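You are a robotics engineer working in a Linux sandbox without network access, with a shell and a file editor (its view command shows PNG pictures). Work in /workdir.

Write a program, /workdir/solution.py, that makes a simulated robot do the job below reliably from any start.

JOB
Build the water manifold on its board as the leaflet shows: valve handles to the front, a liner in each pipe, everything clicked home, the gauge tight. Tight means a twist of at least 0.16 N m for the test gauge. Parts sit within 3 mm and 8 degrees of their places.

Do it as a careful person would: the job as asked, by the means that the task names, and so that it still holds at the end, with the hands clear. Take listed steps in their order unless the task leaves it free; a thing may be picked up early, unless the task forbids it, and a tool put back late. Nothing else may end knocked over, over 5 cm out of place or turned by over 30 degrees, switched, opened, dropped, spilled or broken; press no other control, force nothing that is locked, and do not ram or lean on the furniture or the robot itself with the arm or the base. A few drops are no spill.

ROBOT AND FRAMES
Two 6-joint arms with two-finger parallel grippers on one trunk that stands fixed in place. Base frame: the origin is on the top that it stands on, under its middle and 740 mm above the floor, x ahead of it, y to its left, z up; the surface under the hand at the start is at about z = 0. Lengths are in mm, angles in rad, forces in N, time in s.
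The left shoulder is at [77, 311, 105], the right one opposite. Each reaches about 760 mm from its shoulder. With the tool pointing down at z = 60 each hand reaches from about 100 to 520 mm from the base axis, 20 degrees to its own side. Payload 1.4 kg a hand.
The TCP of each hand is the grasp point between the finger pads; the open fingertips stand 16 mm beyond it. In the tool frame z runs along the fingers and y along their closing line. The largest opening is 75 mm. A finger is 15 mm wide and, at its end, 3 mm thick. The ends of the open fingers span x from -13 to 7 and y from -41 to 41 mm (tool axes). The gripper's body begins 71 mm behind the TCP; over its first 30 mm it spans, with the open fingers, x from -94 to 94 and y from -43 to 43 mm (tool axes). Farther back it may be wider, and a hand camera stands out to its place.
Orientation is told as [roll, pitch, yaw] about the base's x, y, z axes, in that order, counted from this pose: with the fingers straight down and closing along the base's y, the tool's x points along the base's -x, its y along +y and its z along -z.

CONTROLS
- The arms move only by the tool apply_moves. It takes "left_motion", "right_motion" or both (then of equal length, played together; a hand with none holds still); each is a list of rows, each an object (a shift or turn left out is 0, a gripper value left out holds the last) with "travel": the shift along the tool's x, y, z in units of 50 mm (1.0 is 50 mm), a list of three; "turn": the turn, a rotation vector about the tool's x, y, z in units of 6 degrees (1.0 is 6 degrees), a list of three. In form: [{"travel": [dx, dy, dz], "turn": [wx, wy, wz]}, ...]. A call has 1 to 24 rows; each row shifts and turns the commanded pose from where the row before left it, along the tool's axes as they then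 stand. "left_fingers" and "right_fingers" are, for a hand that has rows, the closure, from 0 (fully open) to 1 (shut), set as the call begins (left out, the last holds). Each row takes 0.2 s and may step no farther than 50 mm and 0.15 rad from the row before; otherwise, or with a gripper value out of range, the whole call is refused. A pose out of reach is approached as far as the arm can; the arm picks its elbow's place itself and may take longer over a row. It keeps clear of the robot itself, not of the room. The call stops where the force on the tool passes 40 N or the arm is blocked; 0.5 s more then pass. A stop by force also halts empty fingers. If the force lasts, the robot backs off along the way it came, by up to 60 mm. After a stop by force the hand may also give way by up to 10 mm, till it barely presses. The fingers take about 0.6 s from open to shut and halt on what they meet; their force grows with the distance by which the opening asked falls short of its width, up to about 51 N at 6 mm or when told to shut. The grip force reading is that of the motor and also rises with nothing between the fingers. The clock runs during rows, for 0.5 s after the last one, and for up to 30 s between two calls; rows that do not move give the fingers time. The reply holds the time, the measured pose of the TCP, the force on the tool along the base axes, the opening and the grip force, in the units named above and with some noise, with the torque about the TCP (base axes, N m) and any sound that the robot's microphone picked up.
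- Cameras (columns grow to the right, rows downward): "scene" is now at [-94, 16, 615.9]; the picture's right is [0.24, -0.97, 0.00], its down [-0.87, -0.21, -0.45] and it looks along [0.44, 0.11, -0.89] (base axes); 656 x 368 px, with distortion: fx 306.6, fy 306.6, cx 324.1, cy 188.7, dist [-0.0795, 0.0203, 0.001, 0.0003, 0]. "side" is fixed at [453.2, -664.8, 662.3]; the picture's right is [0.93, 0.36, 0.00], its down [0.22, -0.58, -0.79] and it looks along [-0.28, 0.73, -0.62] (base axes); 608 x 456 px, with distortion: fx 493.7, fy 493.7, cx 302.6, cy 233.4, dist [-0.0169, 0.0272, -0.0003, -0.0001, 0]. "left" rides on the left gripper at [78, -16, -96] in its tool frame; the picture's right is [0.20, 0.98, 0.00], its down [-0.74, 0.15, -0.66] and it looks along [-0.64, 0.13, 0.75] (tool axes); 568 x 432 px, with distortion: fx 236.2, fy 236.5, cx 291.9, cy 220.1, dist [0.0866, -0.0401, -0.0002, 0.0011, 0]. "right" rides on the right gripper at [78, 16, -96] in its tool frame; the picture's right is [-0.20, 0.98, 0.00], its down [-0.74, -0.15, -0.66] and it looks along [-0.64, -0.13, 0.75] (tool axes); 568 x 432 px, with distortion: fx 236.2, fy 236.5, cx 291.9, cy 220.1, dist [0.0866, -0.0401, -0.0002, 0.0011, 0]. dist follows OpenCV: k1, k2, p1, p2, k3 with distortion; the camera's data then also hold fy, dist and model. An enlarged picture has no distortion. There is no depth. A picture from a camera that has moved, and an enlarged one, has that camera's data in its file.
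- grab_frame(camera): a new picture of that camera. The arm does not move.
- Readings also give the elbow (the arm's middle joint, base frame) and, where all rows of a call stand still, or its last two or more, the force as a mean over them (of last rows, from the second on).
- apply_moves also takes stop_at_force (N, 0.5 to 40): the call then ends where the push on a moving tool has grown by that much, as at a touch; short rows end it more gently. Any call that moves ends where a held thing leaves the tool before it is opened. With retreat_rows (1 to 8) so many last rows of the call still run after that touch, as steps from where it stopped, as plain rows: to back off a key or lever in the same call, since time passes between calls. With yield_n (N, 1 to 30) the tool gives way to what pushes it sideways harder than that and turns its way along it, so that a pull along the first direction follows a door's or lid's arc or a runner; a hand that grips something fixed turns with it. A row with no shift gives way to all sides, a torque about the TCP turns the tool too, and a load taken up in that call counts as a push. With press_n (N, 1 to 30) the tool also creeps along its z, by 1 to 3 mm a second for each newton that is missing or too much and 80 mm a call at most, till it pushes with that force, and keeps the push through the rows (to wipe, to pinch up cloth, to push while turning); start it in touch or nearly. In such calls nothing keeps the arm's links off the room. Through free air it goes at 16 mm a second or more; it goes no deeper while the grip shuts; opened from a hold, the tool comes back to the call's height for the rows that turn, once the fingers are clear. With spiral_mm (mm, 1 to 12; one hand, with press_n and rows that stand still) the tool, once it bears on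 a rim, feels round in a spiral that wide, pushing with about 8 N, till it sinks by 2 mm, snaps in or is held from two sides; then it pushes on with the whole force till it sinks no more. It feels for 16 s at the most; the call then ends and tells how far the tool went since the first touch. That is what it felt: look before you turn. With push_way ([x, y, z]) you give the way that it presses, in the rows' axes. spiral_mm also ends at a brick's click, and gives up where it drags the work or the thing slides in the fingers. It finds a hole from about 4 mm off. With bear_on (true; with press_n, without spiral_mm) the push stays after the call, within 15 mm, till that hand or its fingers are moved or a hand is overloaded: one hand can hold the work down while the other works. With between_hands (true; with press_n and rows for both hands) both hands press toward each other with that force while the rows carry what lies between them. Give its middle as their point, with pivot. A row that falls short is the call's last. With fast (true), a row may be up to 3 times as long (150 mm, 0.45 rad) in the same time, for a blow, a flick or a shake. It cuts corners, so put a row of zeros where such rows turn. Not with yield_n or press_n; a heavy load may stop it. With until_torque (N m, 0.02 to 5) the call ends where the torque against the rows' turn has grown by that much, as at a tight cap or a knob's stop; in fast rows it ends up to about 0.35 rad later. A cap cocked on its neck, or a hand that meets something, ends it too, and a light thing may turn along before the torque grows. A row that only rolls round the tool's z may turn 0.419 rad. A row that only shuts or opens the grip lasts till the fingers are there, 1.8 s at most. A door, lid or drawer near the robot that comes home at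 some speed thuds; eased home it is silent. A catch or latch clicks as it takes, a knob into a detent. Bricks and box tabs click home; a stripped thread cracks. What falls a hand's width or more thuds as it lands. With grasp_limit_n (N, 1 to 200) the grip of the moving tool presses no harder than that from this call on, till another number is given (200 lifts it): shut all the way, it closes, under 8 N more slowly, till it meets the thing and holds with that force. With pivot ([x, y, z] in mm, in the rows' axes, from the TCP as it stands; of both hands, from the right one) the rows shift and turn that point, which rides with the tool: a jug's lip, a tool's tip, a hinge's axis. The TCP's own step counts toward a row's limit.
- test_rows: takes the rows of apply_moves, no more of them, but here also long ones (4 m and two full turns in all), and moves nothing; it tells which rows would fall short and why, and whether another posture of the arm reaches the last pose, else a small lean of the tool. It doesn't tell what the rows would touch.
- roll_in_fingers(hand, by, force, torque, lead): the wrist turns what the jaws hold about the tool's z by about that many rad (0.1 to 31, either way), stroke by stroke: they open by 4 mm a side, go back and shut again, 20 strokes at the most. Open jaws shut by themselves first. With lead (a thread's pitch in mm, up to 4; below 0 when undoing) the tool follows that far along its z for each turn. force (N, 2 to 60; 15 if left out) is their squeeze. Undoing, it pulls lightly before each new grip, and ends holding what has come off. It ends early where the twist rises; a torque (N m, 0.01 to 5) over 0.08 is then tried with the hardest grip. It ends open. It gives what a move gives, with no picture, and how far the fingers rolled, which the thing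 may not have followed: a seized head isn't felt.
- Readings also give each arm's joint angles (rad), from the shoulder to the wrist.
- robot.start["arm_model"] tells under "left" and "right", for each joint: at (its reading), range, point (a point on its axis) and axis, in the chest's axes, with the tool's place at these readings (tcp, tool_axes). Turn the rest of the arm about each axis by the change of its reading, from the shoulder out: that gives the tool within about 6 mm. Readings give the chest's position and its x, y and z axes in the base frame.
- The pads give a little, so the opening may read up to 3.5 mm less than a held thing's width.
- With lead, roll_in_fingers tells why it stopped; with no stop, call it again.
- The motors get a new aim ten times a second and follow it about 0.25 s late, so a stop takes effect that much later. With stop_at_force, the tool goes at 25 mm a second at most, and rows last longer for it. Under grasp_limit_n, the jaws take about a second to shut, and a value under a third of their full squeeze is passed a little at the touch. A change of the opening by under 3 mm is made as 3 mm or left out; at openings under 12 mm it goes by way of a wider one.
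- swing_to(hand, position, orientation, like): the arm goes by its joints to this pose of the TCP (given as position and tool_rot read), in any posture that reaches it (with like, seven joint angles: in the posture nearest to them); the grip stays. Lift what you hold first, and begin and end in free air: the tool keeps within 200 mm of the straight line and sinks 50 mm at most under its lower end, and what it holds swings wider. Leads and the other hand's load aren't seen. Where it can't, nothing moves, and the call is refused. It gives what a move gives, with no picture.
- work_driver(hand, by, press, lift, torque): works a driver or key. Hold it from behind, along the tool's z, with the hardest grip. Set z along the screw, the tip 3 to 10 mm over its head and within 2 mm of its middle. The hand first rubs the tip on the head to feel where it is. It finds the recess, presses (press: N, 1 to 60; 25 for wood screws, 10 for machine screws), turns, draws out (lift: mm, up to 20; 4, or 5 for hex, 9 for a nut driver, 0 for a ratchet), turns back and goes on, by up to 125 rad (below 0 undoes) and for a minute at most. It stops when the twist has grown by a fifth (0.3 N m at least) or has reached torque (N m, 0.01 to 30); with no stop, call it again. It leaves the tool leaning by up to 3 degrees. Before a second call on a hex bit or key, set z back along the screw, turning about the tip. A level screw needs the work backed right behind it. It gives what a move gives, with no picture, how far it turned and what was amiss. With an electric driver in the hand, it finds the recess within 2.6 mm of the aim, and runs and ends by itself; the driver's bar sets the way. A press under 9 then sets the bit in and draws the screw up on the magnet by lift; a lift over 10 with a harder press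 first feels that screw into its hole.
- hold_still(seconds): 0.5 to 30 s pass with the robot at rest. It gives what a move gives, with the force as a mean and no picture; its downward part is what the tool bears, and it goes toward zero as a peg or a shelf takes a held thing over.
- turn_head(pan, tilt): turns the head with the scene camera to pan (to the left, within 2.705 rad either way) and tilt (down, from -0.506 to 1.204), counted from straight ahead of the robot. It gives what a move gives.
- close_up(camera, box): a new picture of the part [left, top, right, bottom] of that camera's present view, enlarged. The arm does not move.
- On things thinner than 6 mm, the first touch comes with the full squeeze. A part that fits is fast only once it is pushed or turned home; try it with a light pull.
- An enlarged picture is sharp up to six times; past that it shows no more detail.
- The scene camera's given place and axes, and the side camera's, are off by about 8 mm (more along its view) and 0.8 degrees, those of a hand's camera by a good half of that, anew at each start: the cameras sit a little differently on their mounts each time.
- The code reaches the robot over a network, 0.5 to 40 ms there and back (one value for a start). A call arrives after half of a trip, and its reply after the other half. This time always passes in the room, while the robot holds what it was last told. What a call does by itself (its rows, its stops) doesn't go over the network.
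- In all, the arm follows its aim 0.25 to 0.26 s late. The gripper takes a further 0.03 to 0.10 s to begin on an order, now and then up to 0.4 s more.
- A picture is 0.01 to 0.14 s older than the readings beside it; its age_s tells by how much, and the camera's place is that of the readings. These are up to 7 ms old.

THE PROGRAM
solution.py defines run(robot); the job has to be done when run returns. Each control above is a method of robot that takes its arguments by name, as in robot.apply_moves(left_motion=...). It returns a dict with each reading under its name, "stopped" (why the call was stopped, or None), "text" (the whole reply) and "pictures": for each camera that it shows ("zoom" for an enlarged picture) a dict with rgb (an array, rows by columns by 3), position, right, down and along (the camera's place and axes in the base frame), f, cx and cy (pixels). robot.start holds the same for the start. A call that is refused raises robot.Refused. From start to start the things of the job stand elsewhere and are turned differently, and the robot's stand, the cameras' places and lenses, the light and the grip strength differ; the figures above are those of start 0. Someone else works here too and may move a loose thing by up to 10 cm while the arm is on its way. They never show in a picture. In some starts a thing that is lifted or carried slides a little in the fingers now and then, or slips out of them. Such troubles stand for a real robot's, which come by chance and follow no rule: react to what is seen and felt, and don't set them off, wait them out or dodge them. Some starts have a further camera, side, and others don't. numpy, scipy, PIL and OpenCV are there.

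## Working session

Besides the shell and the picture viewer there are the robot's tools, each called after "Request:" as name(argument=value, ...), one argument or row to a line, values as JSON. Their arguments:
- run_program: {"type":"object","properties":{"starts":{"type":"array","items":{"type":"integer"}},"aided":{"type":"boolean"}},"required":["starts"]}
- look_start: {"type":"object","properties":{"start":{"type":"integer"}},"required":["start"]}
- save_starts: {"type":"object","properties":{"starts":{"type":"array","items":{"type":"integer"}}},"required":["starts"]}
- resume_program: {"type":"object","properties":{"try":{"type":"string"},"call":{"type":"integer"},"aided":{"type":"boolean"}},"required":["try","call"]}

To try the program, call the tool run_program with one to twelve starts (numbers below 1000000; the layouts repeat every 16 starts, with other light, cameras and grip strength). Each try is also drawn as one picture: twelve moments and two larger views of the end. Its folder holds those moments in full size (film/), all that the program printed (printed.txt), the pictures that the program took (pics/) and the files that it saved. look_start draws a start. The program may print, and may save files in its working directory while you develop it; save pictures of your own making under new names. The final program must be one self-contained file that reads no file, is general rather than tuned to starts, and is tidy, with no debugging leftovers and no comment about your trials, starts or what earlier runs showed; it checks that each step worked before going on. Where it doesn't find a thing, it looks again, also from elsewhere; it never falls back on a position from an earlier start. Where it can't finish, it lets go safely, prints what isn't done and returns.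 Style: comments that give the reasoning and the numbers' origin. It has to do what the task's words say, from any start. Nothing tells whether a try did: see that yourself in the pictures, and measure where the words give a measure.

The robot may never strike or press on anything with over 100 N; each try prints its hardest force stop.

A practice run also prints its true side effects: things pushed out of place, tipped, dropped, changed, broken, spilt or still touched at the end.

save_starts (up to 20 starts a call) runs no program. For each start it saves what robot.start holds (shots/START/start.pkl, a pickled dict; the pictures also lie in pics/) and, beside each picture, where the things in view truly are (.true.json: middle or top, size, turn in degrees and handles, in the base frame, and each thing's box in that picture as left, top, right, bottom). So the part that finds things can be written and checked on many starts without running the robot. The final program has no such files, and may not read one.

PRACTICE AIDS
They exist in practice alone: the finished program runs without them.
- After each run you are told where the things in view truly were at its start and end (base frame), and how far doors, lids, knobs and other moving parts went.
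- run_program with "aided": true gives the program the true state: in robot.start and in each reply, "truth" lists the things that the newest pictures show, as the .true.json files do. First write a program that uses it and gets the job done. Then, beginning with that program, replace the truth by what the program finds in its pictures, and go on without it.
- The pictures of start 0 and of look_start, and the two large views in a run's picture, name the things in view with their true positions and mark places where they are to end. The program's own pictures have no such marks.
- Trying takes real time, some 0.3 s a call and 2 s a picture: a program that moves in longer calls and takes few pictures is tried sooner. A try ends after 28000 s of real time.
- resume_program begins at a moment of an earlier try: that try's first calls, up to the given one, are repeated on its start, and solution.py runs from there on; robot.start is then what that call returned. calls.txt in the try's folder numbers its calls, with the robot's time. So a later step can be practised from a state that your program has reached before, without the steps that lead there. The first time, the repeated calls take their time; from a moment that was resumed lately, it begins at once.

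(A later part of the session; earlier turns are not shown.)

View /workdir/view/m.png

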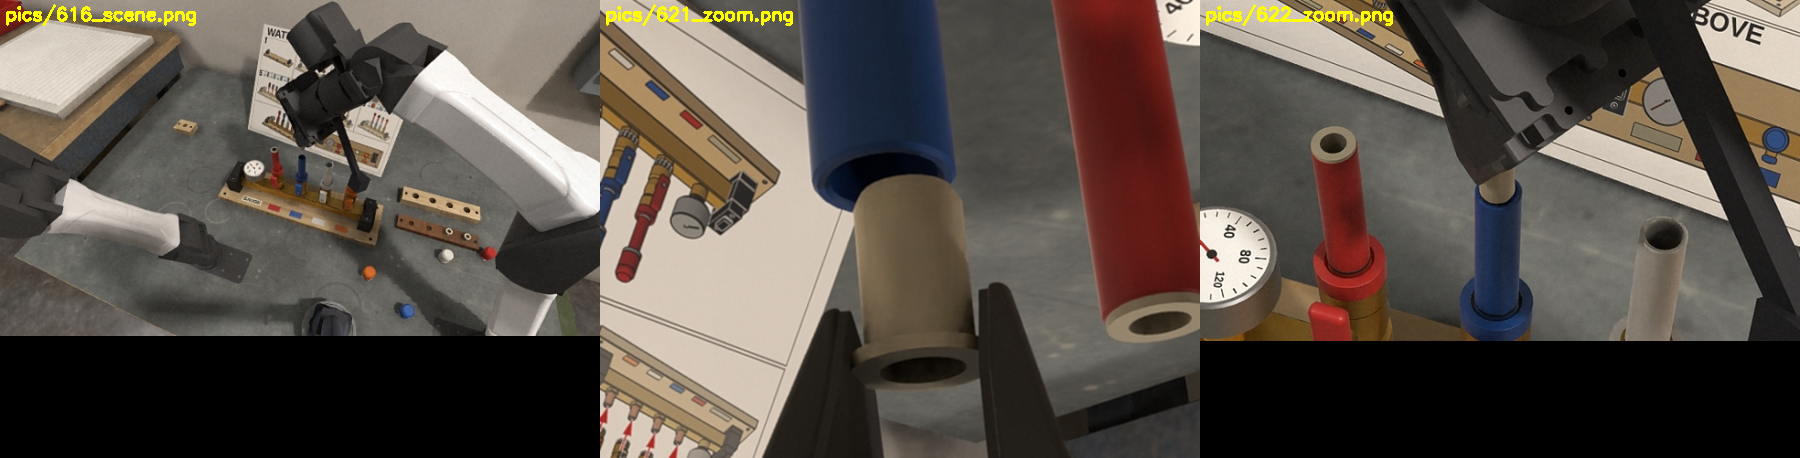

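```bash
cd /workdir; cat src/a_geo.py src/b_models.py
```

```text
"""Builds the water manifold of the leaflet with two soft arms.

The arms' readings are off by more than the parts' fits allow, so every move that matters is
aimed by sight. One Kalman filter holds the poses of all things together with the errors of the
arms and of the camera mounts; each picture refines it by matching the edges of simple models.
Lengths are in mm, angles in rad, forces in N.
"""
from collections import namedtuple

import cv2
import numpy as np
from scipy.sparse.csgraph import dijkstra
from scipy.spatial import ConvexHull

UP = np.array([0.0, 0.0, 1.0])
DEG = np.pi / 180


class Trouble(Exception):
    """A step that cannot be finished."""


# ---------------------------------------------------------------------------------------------
# Poses, as 4 x 4 matrices
# ---------------------------------------------------------------------------------------------

def spin(axis, angle):
    """Rotation about the x (0), y (1) or z (2) axis; an array of angles gives a stack."""
    angle = np.asarray(angle, float)
    i, j = (axis + 1) % 3, (axis + 2) % 3
    pose = np.zeros(angle.shape + (4, 4))
    pose[..., axis, axis] = pose[..., 3, 3] = 1
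    pose[..., i, i] = pose[..., j, j] = np.cos(angle)
    pose[..., j, i] = np.sin(angle)
    pose[..., i, j] = -np.sin(angle)
    return pose


def shift(x=0.0, y=0.0, z=0.0):
    """Translation; arrays give a stack."""
    offset = np.stack(np.broadcast_arrays(x, y, z), -1)
    pose = np.zeros(offset.shape[:-1] + (4, 4)) + np.eye(4)
    pose[..., :3, 3] = offset
    return pose


def nudge(six):
    """The pose given by a shift and a rotation vector."""
    pose = shift(*six[:3])
    pose[:3, :3] = cv2.Rodrigues(np.array(six[3:], float))[0]
    return pose


def as_six(pose):
    """The inverse of nudge, exact also for the smallest turns."""
    rot = pose[:3, :3]
    half = np.array([rot[2, 1] - rot[1, 2], rot[0, 2] - rot[2, 0], rot[1, 0] - rot[0, 1]]) / 2
    turn = half if np.trace(rot) > 2.9999 else cv2.Rodrigues(np.ascontiguousarray(rot))[0][:, 0]
    return np.r_[pose[:3, 3], turn]


def inverse(pose):
    back = np.zeros_like(pose)
    back[..., :3, :3] = np.swapaxes(pose[..., :3, :3], -1, -2)
    back[..., :3, 3:] = -back[..., :3, :3] @ pose[..., :3, 3:]
    back[..., 3, 3] = 1
    return back


def carry(pose, points):
    """Points (n, 3) taken along by a pose or by a stack of poses."""
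    return points @ np.swapaxes(pose[..., :3, :3], -1, -2) + pose[..., None, :3, 3]


def twist_map(pose):
    """Turns a small move in the pose's own axes into the same move about the base's origin."""
    rot = pose[:3, :3]
    out = np.zeros((6, 6))
    out[:3, :3] = out[3:, 3:] = rot
    out[:3, 3:] = np.cross(pose[:3, 3], rot.T).T
    return out


def length(vectors):
    return np.linalg.norm(vectors, axis=-1)


def unit(vectors):
    return vectors / np.maximum(length(vectors), 1e-9)[..., None]


def wrap(angle):
    return (angle + np.pi) % (2 * np.pi) - np.pi


def heading(pose):
    return np.arctan2(pose[1, 0], pose[0, 0])


def lean(pose):
    """Angle between a pose's z axis and the vertical."""
    return np.arccos(np.clip(pose[2, 2], -1, 1))


# ---------------------------------------------------------------------------------------------
# Shapes: convex solids that hide and obstruct, edges to match, and spots of known colour
# ---------------------------------------------------------------------------------------------

class Solid:
    def __init__(self, corners):
        hull = ConvexHull(corners)
        self.corners = hull.points[hull.vertices]
        self.faces = hull.points[hull.simplices]
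        self.planes = np.unique(hull.equations.round(4), axis=0)
        self.centre = (self.corners.min(0) + self.corners.max(0)) / 2
        self.radius = length(self.corners - self.centre).max()

    def hides(self, eye, points, grow):
        """Which sight lines from the eye to the points pass through the solid, grown by so much."""
        rays = unit(points - eye)
        along = rays @ (self.centre - eye)
        aside = np.sum((self.centre - eye) ** 2) - along ** 2
        near = np.flatnonzero(aside < (self.radius + 2 * abs(grow)) ** 2)
        hidden = np.zeros(len(points), bool)
        if len(near):
            first = self.planes[:, :3] @ eye + self.planes[:, 3] - grow
            last = points[near] @ self.planes[:, :3].T + self.planes[:, 3] - grow
            cut = first / (first - last + 1e-9)
            enter = np.where(first > 0, np.where(last > 0, 2, cut), 0).max(1)
            leave = np.where(last > 0, cut, 1).min(1, where=first <= 0, initial=1)
            hidden[near] = enter < leave
        return hidden

    def skin(self, spacing):
        """Points all over the surface, about so far apart."""
        points = [self.corners]
        for a, b, c in self.faces:
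            n = int(length(np.array([b - a, c - a, c - b])).max() / spacing * 1.5) + 1
            i, j = np.array([(i, j) for i in range(n + 1) for j in range(n + 1 - i)]).T / n
            points.append(a + np.outer(i, b - a) + np.outer(j, c - a))
        points = np.vstack(points)
        return points[np.unique(np.floor(points / spacing), axis=0, return_index=True)[1]]


class Shape:
    """A thing's model in its own frame, with its edges sampled `step` apart."""

    def __init__(self, step):
        self.step = step
        self.solids = []
        self.edges = np.zeros((0, 7))   # point, direction, number of the edge
        self.flanks = np.zeros((0, 6))  # point on a round solid's axis, radius, slope, number
        self.spots = np.zeros((0, 4))   # point, number of the colour
        self.count = 0
        self.skins = {}

    def solid(self, corners):
        self.solids.append(Solid(np.array(corners, float)))

    def box(self, xs, ys, zs):
        self.solid([(x, y, z) for x in xs for y in ys for z in zs])

    def edge(self, points, directions):
        rows = np.c_[points, directions, np.full(len(points), self.count)]
        self.edges = np.vstack([self.edges, rows])
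        self.count += 1

    def lines(self, *corners):
        corners = np.array(corners, float)
        for a, b in zip(corners, corners[1:]):
            n = max(2, int(length(b - a) / self.step))
            self.edge(a + np.outer((np.arange(n) + 1) / (n + 1), b - a), [unit(b - a)] * n)

    def ring(self, radius, z, at=(0, 0)):
        round_ = circle(max(10, int(2 * np.pi * radius / self.step)))
        self.edge(radius * round_ + [*at, z], np.cross(UP, round_))

    def frame(self, xs, ys, z):
        self.lines(*[(xs[i], ys[j], z) for i, j in ((0, 0), (1, 0), (1, 1), (0, 1), (0, 0))])

    def paint(self, colour, points):
        rows = np.c_[points, np.full(len(points), list(COLOURS).index(colour))]
        self.spots = np.vstack([self.spots, rows])

    def patch(self, colour, xs, ys, zs, counts):
        """Spots spread over a rectangle: so many along each axis."""
        axes = [lo + (hi - lo) * (np.arange(n) + 0.5) / n for (lo, hi), n in zip((xs, ys, zs), counts)]
        self.paint(colour, np.stack(np.meshgrid(*axes), -1).reshape(-1, 3))

    def block(self, xs, ys, zs, foot=True):
        """A box with its edges, those round its foot unless they are known not to show."""
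        self.box(xs, ys, zs)
        for z in zs[0 if foot else 1:]:
            self.frame(xs, ys, z)
        for x in xs:
            for y in ys:
                self.lines((x, y, zs[0]), (x, y, zs[1]))

    def tube(self, radius, zs, colour=None, at=(0, 0), top_radius=None):
        """An upright cylinder or cone, whose outline depends on where it is seen from."""
        slope = ((top_radius or radius) - radius) / (zs[1] - zs[0])
        self.solid(np.vstack([(radius + slope * (z - zs[0])) * circle(12) + [*at, z] for z in zs]))
        n = max(2, int((zs[1] - zs[0]) / self.step))
        z = np.linspace(*zs, n + 2)[1:-1]
        rows = [(*at, h, radius + slope * (h - zs[0]), slope, self.count) for h in z]
        self.flanks = np.vstack([self.flanks, rows])
        self.count += 2
        if colour:
            for h in np.linspace(*zs, int((zs[1] - zs[0]) / 12) + 3)[1:-1]:
                self.paint(colour, (radius + slope * (h - zs[0])) * circle(8) + [*at, h])

    def hides(self, eye, points, grow):
        hidden = np.zeros(len(points), bool)
        for solid in self.solids:
            hidden |= solid.hides(eye, points, grow)
        return hidden

    def seen_from(self, eye):
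        """The edge samples and the spots that the shape itself does not hide from the eye."""
        axis, (radius, slope, number) = self.flanks[:, :3], self.flanks[:, 3:].T
        sight = eye - axis
        cosine = (radius + slope * sight[:, 2]) / np.maximum(length(sight[:, :2]), 1e-6)
        edges = [self.edges]
        for side in (0, 1):
            angle = np.arctan2(sight[:, 1], sight[:, 0]) + (2 * side - 1) * np.arccos(np.clip(cosine, -1, 1))
            out = np.c_[np.cos(angle), np.sin(angle), 0 * angle]
            rows = np.c_[axis + radius[:, None] * out, unit(slope[:, None] * out + UP), number + side]
            edges.append(rows[abs(cosine) < 1])
        edges = np.vstack(edges)
        # The solids are shrunk a little, so that they do not hide what lies on their own faces.
        hidden = self.hides(eye, np.vstack([edges[:, :3], self.spots[:, :3]]), -0.15)
        return edges[~hidden[:len(edges)]], self.spots[~hidden[len(edges):]]

    def corners(self):
        return np.vstack([solid.corners for solid in self.solids])

    def middle(self):
        return (self.corners().min(0) + self.corners().max(0)) / 2

    def skin(self, spacing):
        if spacing not in self.skins:
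            self.skins[spacing] = np.vstack([solid.skin(spacing) for solid in self.solids])
        return self.skins[spacing]


def circle(n):
    angle = (np.arange(n) + 0.5) * 2 * np.pi / n
    return np.c_[np.cos(angle), np.sin(angle), np.zeros(n)]


# ---------------------------------------------------------------------------------------------
# The things of the job. Sizes were measured in enlarged pictures from several sides. A thing's
# origin lies under its middle, z up, as it stands on the table.
# ---------------------------------------------------------------------------------------------

# Ranges of hue (degrees), saturation and brightness (the table's being 1) after white balance.
COLOURS = {
    'red': ((-14, 9), (0.55, 1.0), (0.5, 9)),
    'blue': ((200, 236), (0.42, 1.0), (0.4, 9)),
    'white': (None, (0.0, 0.2), (1.15, 9)),
    'orange': ((14, 30), (0.6, 1.0), (0.85, 9)),
    'brass': ((31, 52), (0.58, 1.0), (0.25, 3.0)),
    'copper': ((12, 29), (0.55, 1.0), (0.3, 9)),
    'wood': ((22, 44), (0.22, 0.55), (0.8, 9)),
    'brown': ((8, 28), (0.35, 0.7), (0.35, 1.5)),
    'cream': ((25, 65), (0.08, 0.35), (1.1, 9)),
    'black': (None, (0.0, 0.3), (0.0, 0.7)),
}
OUTLETS = ('red', 'blue', 'white', 'orange')    # from the gauge's end, as on the leaflet
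STUB_Y = dict(zip(OUTLETS, (52.0, -4.0, -60.0, -116.0)))
PORT_Y, PORT_TOP, STUB_TOP = 112.0, 38.9, 51.0
PIN_X, PIN_Y, PIN_TOP = 22.0, 163.0, 67.5
BOARD_TOP, CRADLE_FLOOR, CRADLE_TOP = 18.4, 30.0, 56.0
HANDLE_X = -21.7
RACK_HOLES = (63.0, 21.0, -21.0, -63.0)
GAUGE_REST, PIPE_REST, LINER_REST = 8.0, 6.0, 8.0     # heights of their feet in holder and racks


def board_shape():
    shape = Shape(4)
    shape.block((-54.9, 54.9), (-199.9, 199.9), (0, 17), foot=False)
    shape.patch('wood', (-25, 55), (-145, 145), (BOARD_TOP, BOARD_TOP), (3, 8, 1))
    for colour, y in STUB_Y.items():
        shape.frame((-47.4, -32.4), (y - 15, y + 15), BOARD_TOP)
        if colour != 'white':
            shape.patch(colour, (-46, -33), (y - 14, y + 14), (BOARD_TOP, BOARD_TOP), (2, 3, 1))
    shape.frame((-46.45, -31.45), (86, 138), BOARD_TOP)
    for end in (-1, 1):
        ys = sorted((150 * end, 181 * end))
        shape.box((-13.5, 13.5), ys, (BOARD_TOP, CRADLE_FLOOR))
        shape.box((-13.5, 13.5), (176 * end, 181 * end), (BOARD_TOP, 53))
        for side in (-1, 1):
            xs = sorted((13.5 * side, 29.9 * side))
            shape.block(xs, ys, (BOARD_TOP, CRADLE_TOP))
            shape.patch('black', xs, ys, (CRADLE_TOP, CRADLE_TOP), (2, 2, 1))
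            shape.tube(3.01, (CRADLE_TOP, 66), at=(PIN_X * side, PIN_Y * end))
            shape.ring(2.9, 66.1, (PIN_X * side, PIN_Y * end))
            shape.ring(3.6, BOARD_TOP, (43 * side, 186 * end))
    return shape


def bar_shape():
    shape = Shape(3)
    shape.block((-13, 13), (-174.3, 174.3), (1, 24.1))
    shape.patch('brass', (-13, 13), (-175, 175), (25, 25), (2, 14, 1))
    shape.paint('brass', 9 * circle(10) + [0, PORT_Y, PORT_TOP])
    for y in STUB_Y.values():
        shape.tube(7.72, (29, 49.1), 'copper', at=(0, y))
        shape.ring(7.75, 49.2, (0, y))
        shape.ring(5.8, STUB_TOP, (0, y))
        shape.paint('black', 4.5 * circle(5) + [0, y, STUB_TOP])
        shape.paint('copper', 6.7 * circle(5) + [0, y, STUB_TOP])
    shape.tube(11.4, (25, PORT_TOP), at=(0, PORT_Y))
    shape.ring(11.4, PORT_TOP, (0, PORT_Y))
    shape.ring(6.5, PORT_TOP, (0, PORT_Y))
    return shape


def clamp_shape():
    shape = Shape(2)
    shape.block((-29.8, 29.8), (-11.9, 11.9), (0, 12.2))
    shape.box((-13, 13), (-7, 7), (12.2, 17))
    shape.patch('black', (-30, 30), (-12, 12), (13, 13), (8, 4, 1))
    for side in (-1, 1):
        shape.ring(3.1, 12.5, (PIN_X * side, 0))
    return shape


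def gauge_shape():
    shape = Shape(2.5)
    shape.tube(6.5, (0, 23.5))
    shape.tube(24.8, (23.3, 44))
    shape.ring(24.8, 23.3)
    shape.ring(22.5, 45)
    shape.paint('white', np.vstack([radius * circle(10) + [0, 0, 45] for radius in (8, 15)]))
    return shape


def holder_shape():
    shape = Shape(3)
    shape.block((-25, 25), (-25, 25), (0, 22))
    return shape


def valve_shape(colour):
    """Its handle points along -x."""
    shape = Shape(1.8)
    shape.tube(12.9, (0, 17), 'brass')
    shape.tube(12.3, (17, 43))
    shape.tube(12.9, (43, 57.2), 'brass')
    shape.tube(13.3, (57.2, 66), colour)
    for radius, z in ((13.3, 57.2), (13.3, 66), (9.2, 66)):
        shape.ring(radius, z)
    shape.paint(colour, 11.2 * circle(10) + [0, 0, 66])
    # The handle is a plate with round edges.
    faces = HANDLE_X - 3.05, HANDLE_X + 3.05
    shape.box(faces, (-5.1, 5.1), (24, 60))
    for y in (-5.1, 5.1):
        shape.tube(3.05, (24, 60), at=(HANDLE_X, y))
    for x in faces:
        shape.patch(colour, (x, x), (-6, 6), (34, 60), (1, 3, 4))
    shape.patch(colour, (HANDLE_X, HANDLE_X), (-6, 6), (60, 60), (1, 3, 1))
    return shape


def pipe_shape(colour):
    shape = Shape(1.8)
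    shape.tube(7.8, (0, 84), colour)
    for radius, z in ((7.8, 0), (7.8, 84), (5.8, 84), (7.81, 21.2), (7.81, 22.6)):    # the last two: its depth mark
        shape.ring(radius, z)
    return shape


def liner_shape():
    shape = Shape(1.2)
    shape.tube(5.87, (0, 18.5), 'cream')
    shape.tube(7.6, (18.5, 20))
    for radius, z in ((5.87, 0), (7.6, 20), (4.5, 20)):
        shape.ring(radius, z)
    shape.paint('cream', 6 * circle(8) + [0, 0, 20])
    return shape


def cap_shape(colour):
    shape = Shape(1.6)
    shape.tube(12.7, (0, 26.8), colour)
    shape.tube(12.7, (26.8, 31), top_radius=9.6)
    for radius, z in ((12.7, 5), (12.7, 26.8), (9.6, 31)):
        shape.ring(radius, z)
    shape.paint(colour, 6 * circle(8) + [0, 0, 31])
    return shape


def rack_shape(colour, half_width, top):
    shape = Shape(4)
    shape.block((-half_width, half_width), (-95, 95), (0, top))
    for x in (-1, 1):
        shape.patch(colour, (x * (half_width - 4),) * 2, (-95, 95), (top, top), (1, 9, 1))
    return shape


def leaflet_shape():
    """An A3 sheet that leans back from its lower edge; the slices keep its solids close to it."""
    shape = Shape(10)
    slope = spin(1, 27.5 * DEG)
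    corners = carry(slope, np.array([(0, -212, 0), (0, 212, 0), (0, 212, 300), (0, -212, 300.0)]))
    shape.lines(*corners, corners[0])
    shape.paint('white', carry(slope, np.array([(0, y, z) for y in (-207, 207) for z in range(5, 300, 29)], float)))
    shape.paint('white', carry(slope, np.array([(0, y, z) for z in (4, 296) for y in range(-180, 200, 40)], float)))
    for z in range(0, 300, 20):
        shape.solid(carry(slope, np.array([(x, y, z + h) for x in (0, 4) for y in (-212, 212) for h in (0, 20)], float)))
    return shape


# ---------------------------------------------------------------------------------------------
# The robot's own shape, from the data sheet's outlines and from pictures
# ---------------------------------------------------------------------------------------------

def finger_shape(side):
    """A finger in tool axes, with its pad in the plane y = 0."""
    shape = Shape(2.5)
    # Cross sections: z, x and y of the rear edge, and the thickness at the front edge (x = 6.5).
    sections = ((15, -4.4, 0, 2.6), (1, -17.1, 0, 5.2), (-13, -28, 0.9, 7.7), (-41, -55.3, 2.7, 19.5), (-71, -88, 5, 20))
    for pair in zip(sections, sections[1:]):
        shape.solid([(x, side * y, z) for z, rear, inner, thick in pair
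                     for x, y in ((6.5, 0), (6.5, thick), (rear, inner), (rear, thick))])
    shape.lines((6.5, 3.1 * side, 13), (6.5, 7.7 * side, -13), (6.5, 19.5 * side, -41))
    shape.lines((-6.2, 0, 13), (-17.1, 0, 1), (-55.3, 2.7 * side, -41))
    shape.lines((-3, 0, 15), (4.5, 0, 15), (4.5, 2.5 * side, 15))
    return shape


def palm_shape():
    """The fingers' rail, the motor behind it and the wrist's housing, in tool axes."""
    shape = Shape(5)
    shape.box((-94, 8), (-58, 58), (-96, -66))
    shape.tube(32, (-195, -96), at=(-44, 0))
    return shape


def camera_shape(side):
    """The hand camera on its stalk, with room for the play in its mount."""
    shape = Shape(5)
    centre = shift(84, 17 * side, -104) @ spin(2, 0.2 * side) @ spin(1, -0.71)
    shape.solid(carry(centre, np.array([(x, y, z) for x in (-17, 17) for y in (-17, 17) for z in (-17, 17)], float)))
    shape.solid([(x, y0 + y, z0 + z) for x, y0, z0 in ((-20, 0, -125), (80, 17 * side, -104))
                 for y in (-6, 6) for z in (-6, 6)])
    return shape


def link_shape(xs, half_width, zs):
    shape = Shape(5)
    shape.box(xs, (-half_width, half_width), zs)
    return shape


def post_shape(radius, top):
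    shape = Shape(5)
    shape.tube(radius, (0, top))
    return shape
```

```bash
cd /workdir; cat src/c_kin.py src/d_see.py
```

```text
# ---------------------------------------------------------------------------------------------
# Kinematics. Link lengths and ranges are those of robot.start['arm_model'].
# ---------------------------------------------------------------------------------------------

SIDE = {'left': -1, 'right': 1}
JOINT_LOW = np.array([-2.583, -1.536, 0.035, -1.536, 0.035, -2.059])
JOINT_HIGH = np.array([3.019, 2.059, 3.054, 1.536, 3.107, 2.059])
WRIST_TO_TCP = spin(1, np.pi / 2) @ shift(44, 0, 166.3)
FOREARM, FOREARM_BEND = np.hypot(245, 60), np.arctan2(60, 245)
FINGERS_DOWN = spin(1, np.pi)
STIFFNESS = np.array([80e3, 80e3, 80e3, 10e3, 10e3, 10e3])     # N mm per rad, measured by pressing


def arm_base(hand):
    return shift(60, -300 * SIDE[hand])


def links(hand, q):
    """The frames of the six links and of the tool, for one posture or a stack of them."""
    side = SIDE[hand]
    turret = arm_base(hand) @ spin(2, side * q[..., 0])
    upper = turret @ shift(20, 0, 105) @ spin(1, q[..., 1])
    fore = upper @ shift(0, 0, 264) @ spin(1, q[..., 2] - np.pi / 2)
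    wrist = fore @ shift(245, 0, 60) @ spin(1, q[..., 3])
    fork = wrist @ shift(74) @ spin(2, side * (np.pi / 2 - q[..., 4]))
    flange = fork @ spin(0, side * q[..., 5])
    return turret, upper, fore, wrist, fork, flange, flange @ WRIST_TO_TCP


def tool_pose(hand, q):
    return links(hand, q)[-1]


def jacobian(hand, q, point=np.zeros(3)):
    """How the tool moves and turns at a point for each joint: six twists, as columns."""
    side, frames = SIDE[hand], links(hand, q)[:6]
    axes = np.stack([sign * pose[..., :3, axis] for pose, axis, sign
                     in zip(frames, (2, 1, 1, 1, 2, 0), (side, 1, 1, 1, -side, side))], -1)
    levers = point[..., None] - np.stack([pose[..., :3, 3] for pose in frames], -1)
    return np.concatenate([np.cross(axes, levers, axis=-2), axes], -2)


def give(hand, q, force):
    """How far beyond a posture the joints must be aimed for the TCP to exert a force."""
    return force @ jacobian(hand, q, tool_pose(hand, q)[..., :3, 3])[..., :3, :] / STIFFNESS


def posture(hand, pose):
    """The joint angles for a tool pose or a stack of them, elbow up; NaN beyond the arm's length."""
    side = SIDE[hand]
    flange = inverse(arm_base(hand)) @ pose @ inverse(WRIST_TO_TCP)
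    x, y, z = np.moveaxis(flange[..., :3, 3], -1, 0)
    yaw = np.arctan2(y, x)
    rot = spin(2, -yaw) @ flange
    dip = np.arctan2(-rot[..., 2, 0], rot[..., 0, 0])
    dip = wrap(dip - np.pi / 2) + np.pi / 2
    out, up = np.hypot(x, y) - 20 - 74 * np.cos(dip), z - 105 + 74 * np.sin(dip)
    cosine = (out ** 2 + up ** 2 - 264 ** 2 - FOREARM ** 2) / (2 * 264 * FOREARM)
    bend = np.arccos(np.where(abs(cosine) <= 1, cosine, np.nan))
    shoulder = np.arctan2(out, up) - np.arctan2(FOREARM * np.sin(bend), 264 + FOREARM * cosine)
    elbow = bend + FOREARM_BEND
    return np.stack([side * yaw, shoulder, elbow, dip + np.pi / 2 - shoulder - elbow,
                     np.pi / 2 - side * np.arcsin(np.clip(rot[..., 1, 0], -1, 1)),
                     side * np.arctan2(-rot[..., 1, 2], rot[..., 1, 1])], -1)


def joint_room(q):
    """How far a posture is from the nearest joint limit or from the stretched elbow."""
    room = np.minimum(np.minimum(q - JOINT_LOW, JOINT_HIGH - q).min(-1), (q[..., 2] - FOREARM_BEND) / 3)
    return np.nan_to_num(room, nan=-1.0)


def weight_torques(hand, q):
    """The joints' load (N m) from about 1 kg each at the elbow, the wrist and the palm."""
    frames, twists = links(hand, q), jacobian(hand, q)
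    torques = np.zeros(q.shape)
    for joints, pose in ((2, frames[2]), (3, frames[3]), (6, frames[6] @ shift(-44, 0, -100))):
        rise = twists[..., 2, :] + twists[..., 3, :] * pose[..., 1, 3:] - twists[..., 4, :] * pose[..., 0, 3:]
        torques[..., :joints] -= 0.01 * rise[..., :joints]
    return torques


def read_posture(reply, hand):
    """The posture from the tool's reading, which has finer steps than the joints' own."""
    roll, pitch, yaw = reply[hand + '_tool_rot']
    pose = shift(*reply[hand + '_position']) @ spin(2, yaw) @ spin(1, pitch) @ spin(0, roll) @ FINGERS_DOWN
    fine, coarse = posture(hand, pose), np.delete(reply[hand + '_joint angles'], 2)
    return fine if np.all(abs(fine - coarse) < 0.02) else coarse


# ---------------------------------------------------------------------------------------------
# Pictures
# ---------------------------------------------------------------------------------------------

class View:
    """A picture with its lens, and the maps that the models are matched against."""
    TURNS = 8   # edge directions told apart

    def __init__(self, camera, picture, table_colour):
        self.camera = camera
        self.focal = np.array([picture['f'], picture.get('fy', picture['f'])])
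        self.centre = np.array([picture['cx'], picture['cy']])
        self.bend = np.array(picture.get('dist', np.zeros(5)), float)
        self.size = np.array(picture['rgb'].shape[1::-1])
        self.rgb = cv2.GaussianBlur(picture['rgb'].astype(np.float32), (0, 0), 0.7) / np.float32(table_colour)
        # On this scale an edge is about as strong in a shadow as in the light.
        self.tone = np.float32(100) * np.log(self.rgb + np.float32(0.5))
        self.maps = {}

    def pixels(self, points):
        """Where points given in the camera's axes show, by OpenCV's lens model."""
        depth = np.maximum(points[..., 2], 5.0)
        a, b = points[..., 0] / depth, points[..., 1] / depth
        k1, k2, p1, p2, k3 = self.bend
        if k1:
            rr = np.minimum(a * a + b * b, 2.6)     # the polynomial folds back beyond the corners
            radial = 1 + rr * (k1 + rr * (k2 + rr * k3))
            a, b = (a * radial + 2 * p1 * a * b + p2 * (rr + 2 * a * a),
                    b * radial + 2 * p2 * a * b + p1 * (rr + 2 * b * b))
        return np.stack([a, b], -1) * self.focal + self.centre

    def shows(self, points, border=4):
        pixels = self.pixels(points)
        return (points[..., 2] > 20) & np.all((pixels > border) & (pixels < self.size - 1 - border), -1)

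    def look_up(self, maps, layer, pixels):
        """Values of a stack of maps at these pixels; nothing outside the picture."""
        u, v = np.rint(pixels[..., 0]).astype(int), np.rint(pixels[..., 1]).astype(int)
        inside = (u >= 0) & (v >= 0) & (u < self.size[0]) & (v < self.size[1])
        return maps[layer, v * inside, u * inside] * inside

    def colour_maps(self, blur):
        """For each colour, how well the pixels fit its ranges, from 0 to 1."""
        if 'colour' not in self.maps:
            hue, saturation, value = cv2.split(cv2.cvtColor(self.rgb, cv2.COLOR_RGB2HSV))
            hue[hue > 300] -= 360
            self.maps['colour'] = [
                within(saturation, saturations, 0.08) * within(value, values, 0.15)
                * (within(hue, hues, 4) if hues else 1) for hues, saturations, values in COLOURS.values()]
        if ('colour', blur) not in self.maps:
            self.maps['colour', blur] = np.array([cv2.GaussianBlur(m, (0, 0), blur / 2) for m in self.maps['colour']])
        return self.maps['colour', blur]

    def colour_distance(self, colour):
        """How far each pixel is from a patch of this colour."""
        if ('distance', colour) not in self.maps:
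            self.maps['distance', colour] = cv2.distanceTransform(np.uint8(self.colour_maps(2)[colour] < 0.5), cv2.DIST_L2, 3)
        return self.maps['distance', colour]

    def edge_maps(self, blur):
        """For each direction, the nearness to an edge, less what clutter there gives by chance."""
        if 'edge' not in self.maps:
            smooth = cv2.GaussianBlur(self.tone, (0, 0), 0.7)
            du, dv = (cv2.Sobel(smooth, cv2.CV_32F, *order) for order in ((1, 0), (0, 1)))
            channel = (du * du + dv * dv).argmax(2)[..., None]
            du, dv = (np.take_along_axis(d, channel, 2)[..., 0] for d in (du, dv))
            found = cv2.Canny((8 * du).astype(np.int16), (8 * dv).astype(np.int16), 70, 130, L2gradient=True) > 0
            turn = np.arctan2(dv, du) * self.TURNS / np.pi
            self.maps['edge'] = [
                cv2.distanceTransform(np.uint8(~found | (abs((turn - i + 4) % self.TURNS - 4) > 0.9)), cv2.DIST_L2, 3)
                for i in range(self.TURNS)]
        if ('edge', blur) not in self.maps:
            near = [np.exp(-0.5 * (np.minimum(d, 5 * blur) / blur) ** 2) for d in self.maps['edge']]
            self.maps['edge', blur] = np.array([m - 0.7 * cv2.blur(m, (int(8 * blur) | 1,) * 2) for m in near])
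        return self.maps['edge', blur]

    def score(self, pixels, normals, spots, colours, blur):
        """How well edge samples and colour spots lie, for each of a stack of guesses."""
        blur = 2 ** int(np.clip(round(np.log2(blur)), 0, 4))
        turn = np.rint(np.arctan2(normals[..., 1], normals[..., 0]) * self.TURNS / np.pi).astype(int) % self.TURNS
        total = self.look_up(self.edge_maps(blur), turn, pixels).sum(-1) / max(1, pixels.shape[-2])
        if len(colours):
            total = total + 0.5 * self.look_up(self.colour_maps(blur), colours, spots).mean(-1)
        return total

    def edges_across(self, pixels, normals, reach):
        """Offsets and strengths of the three best edges across each sample, within reach."""
        steps = np.arange(-np.ceil(reach) - 2, np.ceil(reach) + 2.1, 0.5)
        across = pixels[:, None] + steps[:, None] * normals[:, None]
        profile = 0
        for aside in (-1.2, 0, 1.2):
            at = (across + aside * normals[:, None, ::-1] * [1, -1]).astype(np.float32)
            profile = profile + cv2.remap(self.rgb, at, None, cv2.INTER_LINEAR, borderMode=cv2.BORDER_REPLICATE) / 3
        # Plain values place an edge without bias; its strength is taken against the local level.
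        slope = length(profile[:, 4:] - profile[:, :-4])
        level = 0.5 + profile.mean((1, 2))[:, None]
        slope *= 100 / level
        before, here, after = slope[:, :-2], slope[:, 1:-1], slope[:, 2:]
        strength = np.where((here > before) & (here >= after) & (here > 4.5), here, 0)
        offset = steps[3:-3] + 0.25 * (before - after) / np.minimum(before - 2 * here + after, -1e-6)
        best = np.argsort(-strength, axis=1)[:, :3]
        return np.take_along_axis(offset, best, 1), np.take_along_axis(strength, best, 1)


def within(values, limits, soft):
    return np.clip(np.minimum(values - limits[0], limits[1] - values) / soft + 1, 0, 1)


class Samples:
    """What should show of some things in a view, and how it moves with the filter's errors."""

    def __init__(self, world, view, names, state):
        frames = world.frames(state)
        camera, camera_moves = frames[view.camera + ' camera']
        to_camera, eye = inverse(camera), camera[:3, 3]
        points, directions, tags, owners = [], [], [], []
        for i, name in enumerate(names):
            pose = frames[name][0]
            edges, spots = world.things[name].shape.seen_from((inverse(pose) @ camera)[:3, 3])
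            points.append(carry(pose, np.vstack([edges[:, :3], spots[:, :3]])))
            directions.append(np.vstack([edges[:, 3:6] @ pose[:3, :3].T, 0 * spots[:, :3]]))
            tags.append(np.r_[edges[:, 6] + 1000 * i, -1 - spots[:, 3]])
            owners.append(np.full(len(tags[-1]), i))
        points, directions, tags, owners = (np.concatenate(a) for a in (points, directions, tags, owners))
        self.possible = np.bincount(owners[tags >= 0], minlength=len(names))
        keep = np.flatnonzero(view.shows(carry(to_camera, points)))
        for name, shape, pose, grow in world.screens(frames):
            other = keep[owners[keep] != (names.index(name) if name in names else -1)]
            hidden = shape.hides((inverse(pose) @ camera)[:3, 3], carry(inverse(pose), points[other]), grow)
            keep = np.setdiff1d(keep, other[hidden])
        points, directions, tags, owners = points[keep], directions[keep], tags[keep].astype(int), owners[keep]

        local = carry(to_camera, points)
        pixels = view.pixels(local)
        slope = np.stack([(view.pixels(local + 0.01 * axis) - pixels) / 0.01 for axis in camera[:3, :3]], -1)
        per_twist = np.concatenate([slope, np.cross(points[:, None], slope)], -1)
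        moves = np.zeros((len(points), 2, len(state)))
        for i, name in enumerate(names):
            moves[owners == i] = per_twist[owners == i] @ (frames[name][1] - camera_moves)
        along = (slope @ directions[..., None])[..., 0]
        scale = view.focal[0] / length(points - eye)
        edge, spot = (tags >= 0) & (length(along) > 0.15 * scale), tags < 0
        self.pixels, self.moves, self.scale = pixels[edge], moves[edge], scale[edge]
        self.normals = unit(along[edge])[:, ::-1] * [-1, 1]
        self.edge, self.owner = tags[edge], owners[edge]
        self.spots, self.spot_moves = pixels[spot], moves[spot]
        self.colours, self.spot_owner = -1 - tags[spot], owners[spot]


# ---------------------------------------------------------------------------------------------
# The world: one Kalman filter over the arms' errors, the cameras' mounts and the things' poses
# ---------------------------------------------------------------------------------------------

class Thing:
    def __init__(self, shape, slot):
        self.shape, self.slot = shape, slot
        self.parent = None          # 'table', a hand or another thing; None while not found
        self.pose = np.eye(4)       # in the parent's frame


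class World:
    # An arm's errors: per joint a fixed offset and a bending under the arm's weight (rad per N m),
    # the place of its foot, and per joint a rest that changes as the arm moves.
    OFFSET = np.array([0.03, 0.03, 0.03, 0.03, 0.03, 0.03])
    BENDING = np.array([0.0, 0.004, 0.007, 0.025, 0.025, 0.02])
    FOOT = np.array([7.0, 7.0, 7.0])
    DRIFT = np.array([0.007, 0.007, 0.007, 0.01, 0.01, 0.01])
    HAND_MOUNT = (4, 2.5, 4, 0.008, 0.008, 0.008)
    HEAD_MOUNT = (8, 8, 12, 0.014, 0.014, 0.014)

    def __init__(self):
        self.state, self.cover = np.zeros(0), np.zeros((0, 0))
        self.things, self.slots = {}, {}
        self.q, self.opening = {}, {}
        self.head = np.eye(4)
        self.random = np.random.default_rng(0)
        self.slots['scene camera'] = self.add_errors(self.HEAD_MOUNT)
        for hand, side in SIDE.items():
            self.slots[hand] = self.add_errors(np.r_[self.OFFSET, self.BENDING, self.FOOT, self.DRIFT])
            self.slots[hand + ' camera'] = self.add_errors(self.HAND_MOUNT)
            for sign in (-1, 1):
                self.things[f'{hand} finger {sign}'] = Thing(finger_shape(sign), None)
        self.body = {hand: [(1, link_shape((-28, 28), 32, (-25, 295))), (2, link_shape((-40, 280), 38, (-10, 95))),
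                            (3, link_shape((-35, 100), 38, (-35, 35))), (3, link_shape((42, 106), 32, (30, 100))),
                            (6, palm_shape()), (6, camera_shape(side)), (0, post_shape(52, 140))]
                     for hand, side in SIDE.items()}

    def add_errors(self, spread):
        n = len(self.state)
        self.state = np.r_[self.state, np.zeros(len(spread))]
        self.cover = np.pad(self.cover, (0, len(spread)))
        self.cover[n:, n:] = np.diag(np.square(spread))
        return slice(n, len(self.state))

    def add(self, name, shape):
        self.things[name] = Thing(shape, self.add_errors(np.zeros(6)))

    def put(self, name, parent, pose, spread):
        """Sets a thing anew, with the doubt along and about its own axes."""
        thing = self.things[name]
        thing.parent, thing.pose = parent, pose
        self.state[thing.slot] = self.cover[thing.slot] = self.cover[:, thing.slot] = 0
        self.doubt(thing.slot, spread)

    def doubt(self, slot, spread):
        self.cover[slot, slot] += np.diag(np.square(spread))

    def age(self):
        """Picture after picture repeats the models' errors, so the filter must not grow ever surer."""
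        for name, thing in self.things.items():
            if thing.slot and name != 'board':
                self.doubt(thing.slot, (0.3, 0.3, 0, 0, 0, 0.002) if thing.parent == 'table' else (0.05, 0.05, 0.05, 0, 0, 0))

    def note(self, reply):
        """Takes in the arms' readings. The drift is forgotten over about half a radian of travel."""
        for hand in SIDE:
            q = read_posture(reply, hand)
            travel = length(q - self.q.get(hand, q))
            if hand not in self.q or self.has_moved(hand, q):
                self.q[hand] = q
                keep, drift = np.exp(-travel / 0.5), slice(self.slots[hand].stop - 6, self.slots[hand].stop)
                self.state[drift] *= keep
                self.cover[drift] *= keep
                self.cover[:, drift] *= keep
                self.doubt(drift, self.DRIFT * np.sqrt(1 - keep ** 2))
            self.opening[hand] = reply[hand + '_gripper_width']
            for sign in (-1, 1):
                finger = self.things[f'{hand} finger {sign}']
                finger.parent, finger.pose = hand, shift(y=sign * self.opening[hand] / 2)

    def has_moved(self, hand, q):
        """Whether a reading differs from the last by more than its last digits."""
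        step = as_six(inverse(tool_pose(hand, self.q[hand])) @ tool_pose(hand, q))
        return length(step[:3]) > 0.25 or length(step[3:]) > 0.003

    def error_map(self, hand, q):
        """True less read joint angles, per unit of each of the arm's errors."""
        moves = jacobian(hand, q, tool_pose(hand, q)[..., :3, 3]) * np.repeat([1, 300], 3)[:, None]
        back = np.swapaxes(moves, -1, -2)
        # The damping keeps the foot's share finite where the arm is stretched out.
        foot = back @ np.linalg.inv(moves @ back + 15 ** 2 * np.eye(6))[..., :3]
        each = np.eye(6) + 0 * moves
        return np.concatenate([each, each * weight_torques(hand, q)[..., None], foot, each], -1)

    def true_posture(self, hand, q=None):
        q = self.q[hand] if q is None else q
        return q + self.error_map(hand, q) @ self.state[self.slots[hand]]

    def read_for(self, hand, true):
        """The reading at which the arm truly has this posture."""
        q = true
        for _ in range(2):
            q = q + true - self.true_posture(hand, q)
        return q

    def frames(self, state=None):
        """For each hand, camera and found thing: its pose, and its twist per unit of each error."""
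        state = self.state if state is None else state
        frames = {'table': (np.eye(4), np.zeros((6, len(state))))}

        def hang(name, parent, pose, slot):
            pose, moves = frames[parent][0] @ pose, frames[parent][1].copy()
            if slot:
                pose = pose @ nudge(state[slot])
                moves[:, slot] += twist_map(pose)
            frames[name] = pose, moves

        hang('scene camera', 'table', self.head, self.slots['scene camera'])
        for hand, side in SIDE.items():
            errors = self.error_map(hand, self.q[hand])
            q = self.q[hand] + errors @ state[self.slots[hand]]
            frames[hand] = tool_pose(hand, q), np.zeros((6, len(state)))
            frames[hand][1][:, self.slots[hand]] = jacobian(hand, q) @ errors
            mount = shift(78, 16.3 * side, -96.3) @ spin(2, 0.2044 * side) @ spin(1, -0.7152) @ spin(2, np.pi / 2)
            hang(hand + ' camera', hand, mount, self.slots[hand + ' camera'])
        waiting = [name for name, thing in self.things.items() if thing.parent]
        for name in waiting:
            thing = self.things[name]
            if thing.parent in frames:
                hang(name, thing.parent, thing.pose, thing.slot)
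            elif thing.parent in waiting:
                waiting.append(name)
        return frames

    def pose(self, name):
        return self.frames()[name][0]

    def skin(self, name):
        return self.things[name].shape.skin(16)

    def spread(self, name, other, point):
        """Standard deviations of one frame against another, at a point, in base axes."""
        frames = self.frames()
        moves = twist_map(shift(*-point)) @ (frames[name][1] - frames[other][1])
        return np.sqrt(np.maximum(np.diag(moves @ self.cover @ moves.T), 0))

    def screens(self, frames):
        """All that may hide something: name, shape, pose and a margin for its uncertain outline."""
        for name, thing in self.things.items():
            if name in frames:
                yield name, thing.shape, frames[name][0], -0.15 if thing.slot else 0.7
        for hand in SIDE:
            poses = links(hand, self.true_posture(hand))
            for link, shape in self.body[hand]:
                if shape is not self.body[hand][5][1]:
                    yield hand, shape, poses[link], 2.0

    def root(self):
        """A matrix whose columns are independent errors of one standard deviation each."""
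        scale = np.sqrt(np.maximum(np.diag(self.cover), 1e-18))
        values, vectors = np.linalg.eigh(self.cover / np.outer(scale, scale))
        keep = values > 1e-9
        return scale[:, None] * vectors[:, keep] * np.sqrt(values[keep])

    def rough_fit(self, view, samples, root):
        """Searches the errors that move the picture most, by breeding the best guesses."""
        few = self.random.permutation(len(samples.pixels))[:160]
        some = self.random.permutation(len(samples.spots))[:70]
        moves, spot_moves = samples.moves[few] @ root, samples.spot_moves[some] @ root
        values, vectors = np.linalg.eigh(np.tensordot(moves, moves, ((0, 1), (0, 1))) / len(few))
        largest = np.flatnonzero(values > 0.5)[::-1][:8]
        ways, sway = vectors.T[largest], np.sqrt(values[largest])
        if not len(sway) or sway[0] < 1.5:
            return np.zeros(root.shape[1])
        moves, spot_moves = moves @ ways.T, spot_moves @ ways.T
        blur = np.clip(sway[0] / 3, 2, 12)
        guesses = 1.3 * self.random.normal(size=(2500, len(sway)))
        guesses[0] = 0
        while True:
            score = view.score(samples.pixels[few] + np.tensordot(guesses, moves, (1, 2)), samples.normals[few],
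                               samples.spots[some] + np.tensordot(guesses, spot_moves, (1, 2)), samples.colours[some], blur)
            best = guesses[np.argsort(0.004 * np.sum(guesses ** 2, 1) - score)[:40]]
            if blur < 1.2:
                return best[0] @ ways
            jitter = self.random.normal(size=(600, len(sway))) * np.minimum(0.6, 0.5 * blur / sway)
            guesses = np.vstack([best, np.tile(best, (15, 1)) + jitter])
            blur *= 0.75

    def fit(self, view, names):
        """Matches these things' edges in a view, without changing the filter."""
        root = self.root()
        samples = Samples(self, view, names, self.state)
        if len(samples.pixels) < 10:
            return Match(names)
        errors = self.rough_fit(view, samples, root)
        for reach in (5, 3.5, 2.5, 2):
            samples = Samples(self, view, names, self.state + root @ errors)
            if len(samples.pixels) < 10:
                return Match(names)
            # Pixel noise plus the models' own error; samples of one edge share the latter.
            noise = np.hypot(0.35, 0.12 * samples.scale)
            shared = np.sqrt(np.maximum(1, np.bincount(samples.edge)[samples.edge] / 2))
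            offsets, strengths = view.edges_across(samples.pixels, samples.normals, reach * max(1, noise.mean()))
            rows = np.einsum('ni,nij->nj', samples.normals, samples.moves) @ root
            step = np.zeros(len(errors))
            for width in np.array([1.2, 0.9, 0.7]) * reach:
                misses = (offsets - (rows @ step)[:, None]) / (width * noise[:, None])
                trust = np.minimum(strengths / 12, 1) / (1 + misses ** 2) ** 2
                pick = np.arange(len(trust)), trust.argmax(1)
                weights = trust[pick] / noise ** 2 / shared
                normal = rows.T @ (rows * weights[:, None]) + np.eye(len(errors))
                step = np.linalg.solve(normal, rows.T @ (weights * offsets[pick]) - errors)
            errors = errors + step
        match = Match(names)
        match.state, match.cover = self.state + root @ errors, root @ np.linalg.solve(normal, root.T)
        match.strain = length(errors)
        misses = offsets[pick] - rows @ step
        hit = (strengths[pick] > 0) & (abs(misses) < 2.2 * noise)
        tint = view.look_up(view.colour_maps(1), samples.colours, samples.spots)
        for i, name in enumerate(names):
            edges, spots = samples.owner == i, samples.spot_owner == i
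            match.shown[name] = edges.sum() / max(1, samples.possible[i])
            match.edges[name] = hit[edges].sum() / (edges.sum() + 2)
            match.colour[name] = (tint[spots].sum() + 0.5) / (spots.sum() + 1)
        match.samples, match.hit, match.misses = samples, hit, misses
        return match

    def accept(self, match):
        self.state, self.cover = match.state, match.cover

    def scan(self, view, shape, places, turns, step, count):
        """The best few poses among turns at places `step` apart: by colour first, then by edges too."""
        to_camera, centre = inverse(self.pose(view.camera + ' camera')), shape.middle()
        middle = carry(to_camera, places + carry(turns, centre[None]).mean(0))
        keep = view.shows(middle)
        for colour in np.unique(shape.spots[:, 3]).astype(int):
            spots = shape.spots[shape.spots[:, 3] == colour, :3]
            if len(spots) > 0.2 * len(shape.spots):
                reach = (np.median(length(spots - centre)) + step) * view.focal[0] / middle[:, 2]
                keep &= view.look_up(view.colour_distance(colour)[None], 0, view.pixels(middle)) < reach
        poses = (shift(*places[keep].T)[:, None] @ turns).reshape(-1, 4, 4)
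        local = to_camera @ poses
        middle = carry(local, centre[None])[:, 0]
        keep = view.shows(middle)
        poses, local, middle = poses[keep], local[keep], middle[keep]
        eyes = inverse(local)[:, :3, 3]
        # Poses that are seen from about the same side and distance share one outline.
        kinds = np.rint(2.5 * unit(eyes)) @ [1, 8, 64] + 512 * np.rint(np.log2(length(middle)))
        scores = np.zeros(len(poses))
        for kind in np.unique(kinds):
            group = np.flatnonzero(kinds == kind)
            edges, spots = shape.seen_from(eyes[group].mean(0))
            edges, spots = self.random.permutation(edges)[:70], self.random.permutation(spots)[:24]
            if len(spots) < 3:
                continue
            blur = max(1, 0.5 * step * view.focal[0] / length(middle[group]).mean())
            colours = spots[:, 3].astype(int)
            tint = view.look_up(view.colour_maps(2), colours[:8], view.pixels(carry(local[group], spots[:8, :3])))
            group = group[tint.mean(1) > 0.25]
            pixels = view.pixels(carry(local[group], edges[:, :3]))
            along = view.pixels(carry(local[group], edges[:, :3] + 0.1 * edges[:, 3:6])) - pixels
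            scores[group] = view.score(pixels, along[..., ::-1] * [-1, 1],
                                       view.pixels(carry(local[group], spots[:, :3])), colours, blur)
        found = []
        while len(found) < count and np.any(scores > 0.3):
            best = scores.argmax()
            found.append((scores[best], poses[best]))
            alike = np.sum(poses[:, :3, :3] * poses[best, :3, :3], (1, 2)) > 1.5
            scores[alike & (length(middle - middle[best]) < 3 * step)] = 0
            scores[length(poses[:, :3, 3] - poses[best, :3, 3]) < 2.5 * step * (len(turns) < 7)] = 0
        return found


class Match:
    """The outcome of a fit: for each thing the shares of it in view, of edges met and of right colour."""

    def __init__(self, names):
        self.shown, self.edges, self.colour = (dict.fromkeys(names, 0.0) for _ in range(3))
        self.state = self.cover = None
        self.strain = 0.0   # how far the fit moved the filter, in standard deviations

    def merit(self, name):
        return self.edges[name] + 0.5 * self.colour[name] + 0.6 * self.shown[name] - 0.02 * self.strain

    def good(self, name):
        """Whether a thing that was searched for is there."""
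        return self.shown[name] > 0.25 and self.edges[name] > 0.45 and self.colour[name] > 0.45

    def sound(self, name):
        """Whether a thing is where it was expected. In a shadow its edges may make up for its colour."""
        return self.shown[name] > 0.12 and self.edges[name] + 0.5 * min(self.colour[name], 0.55) > 0.72
```

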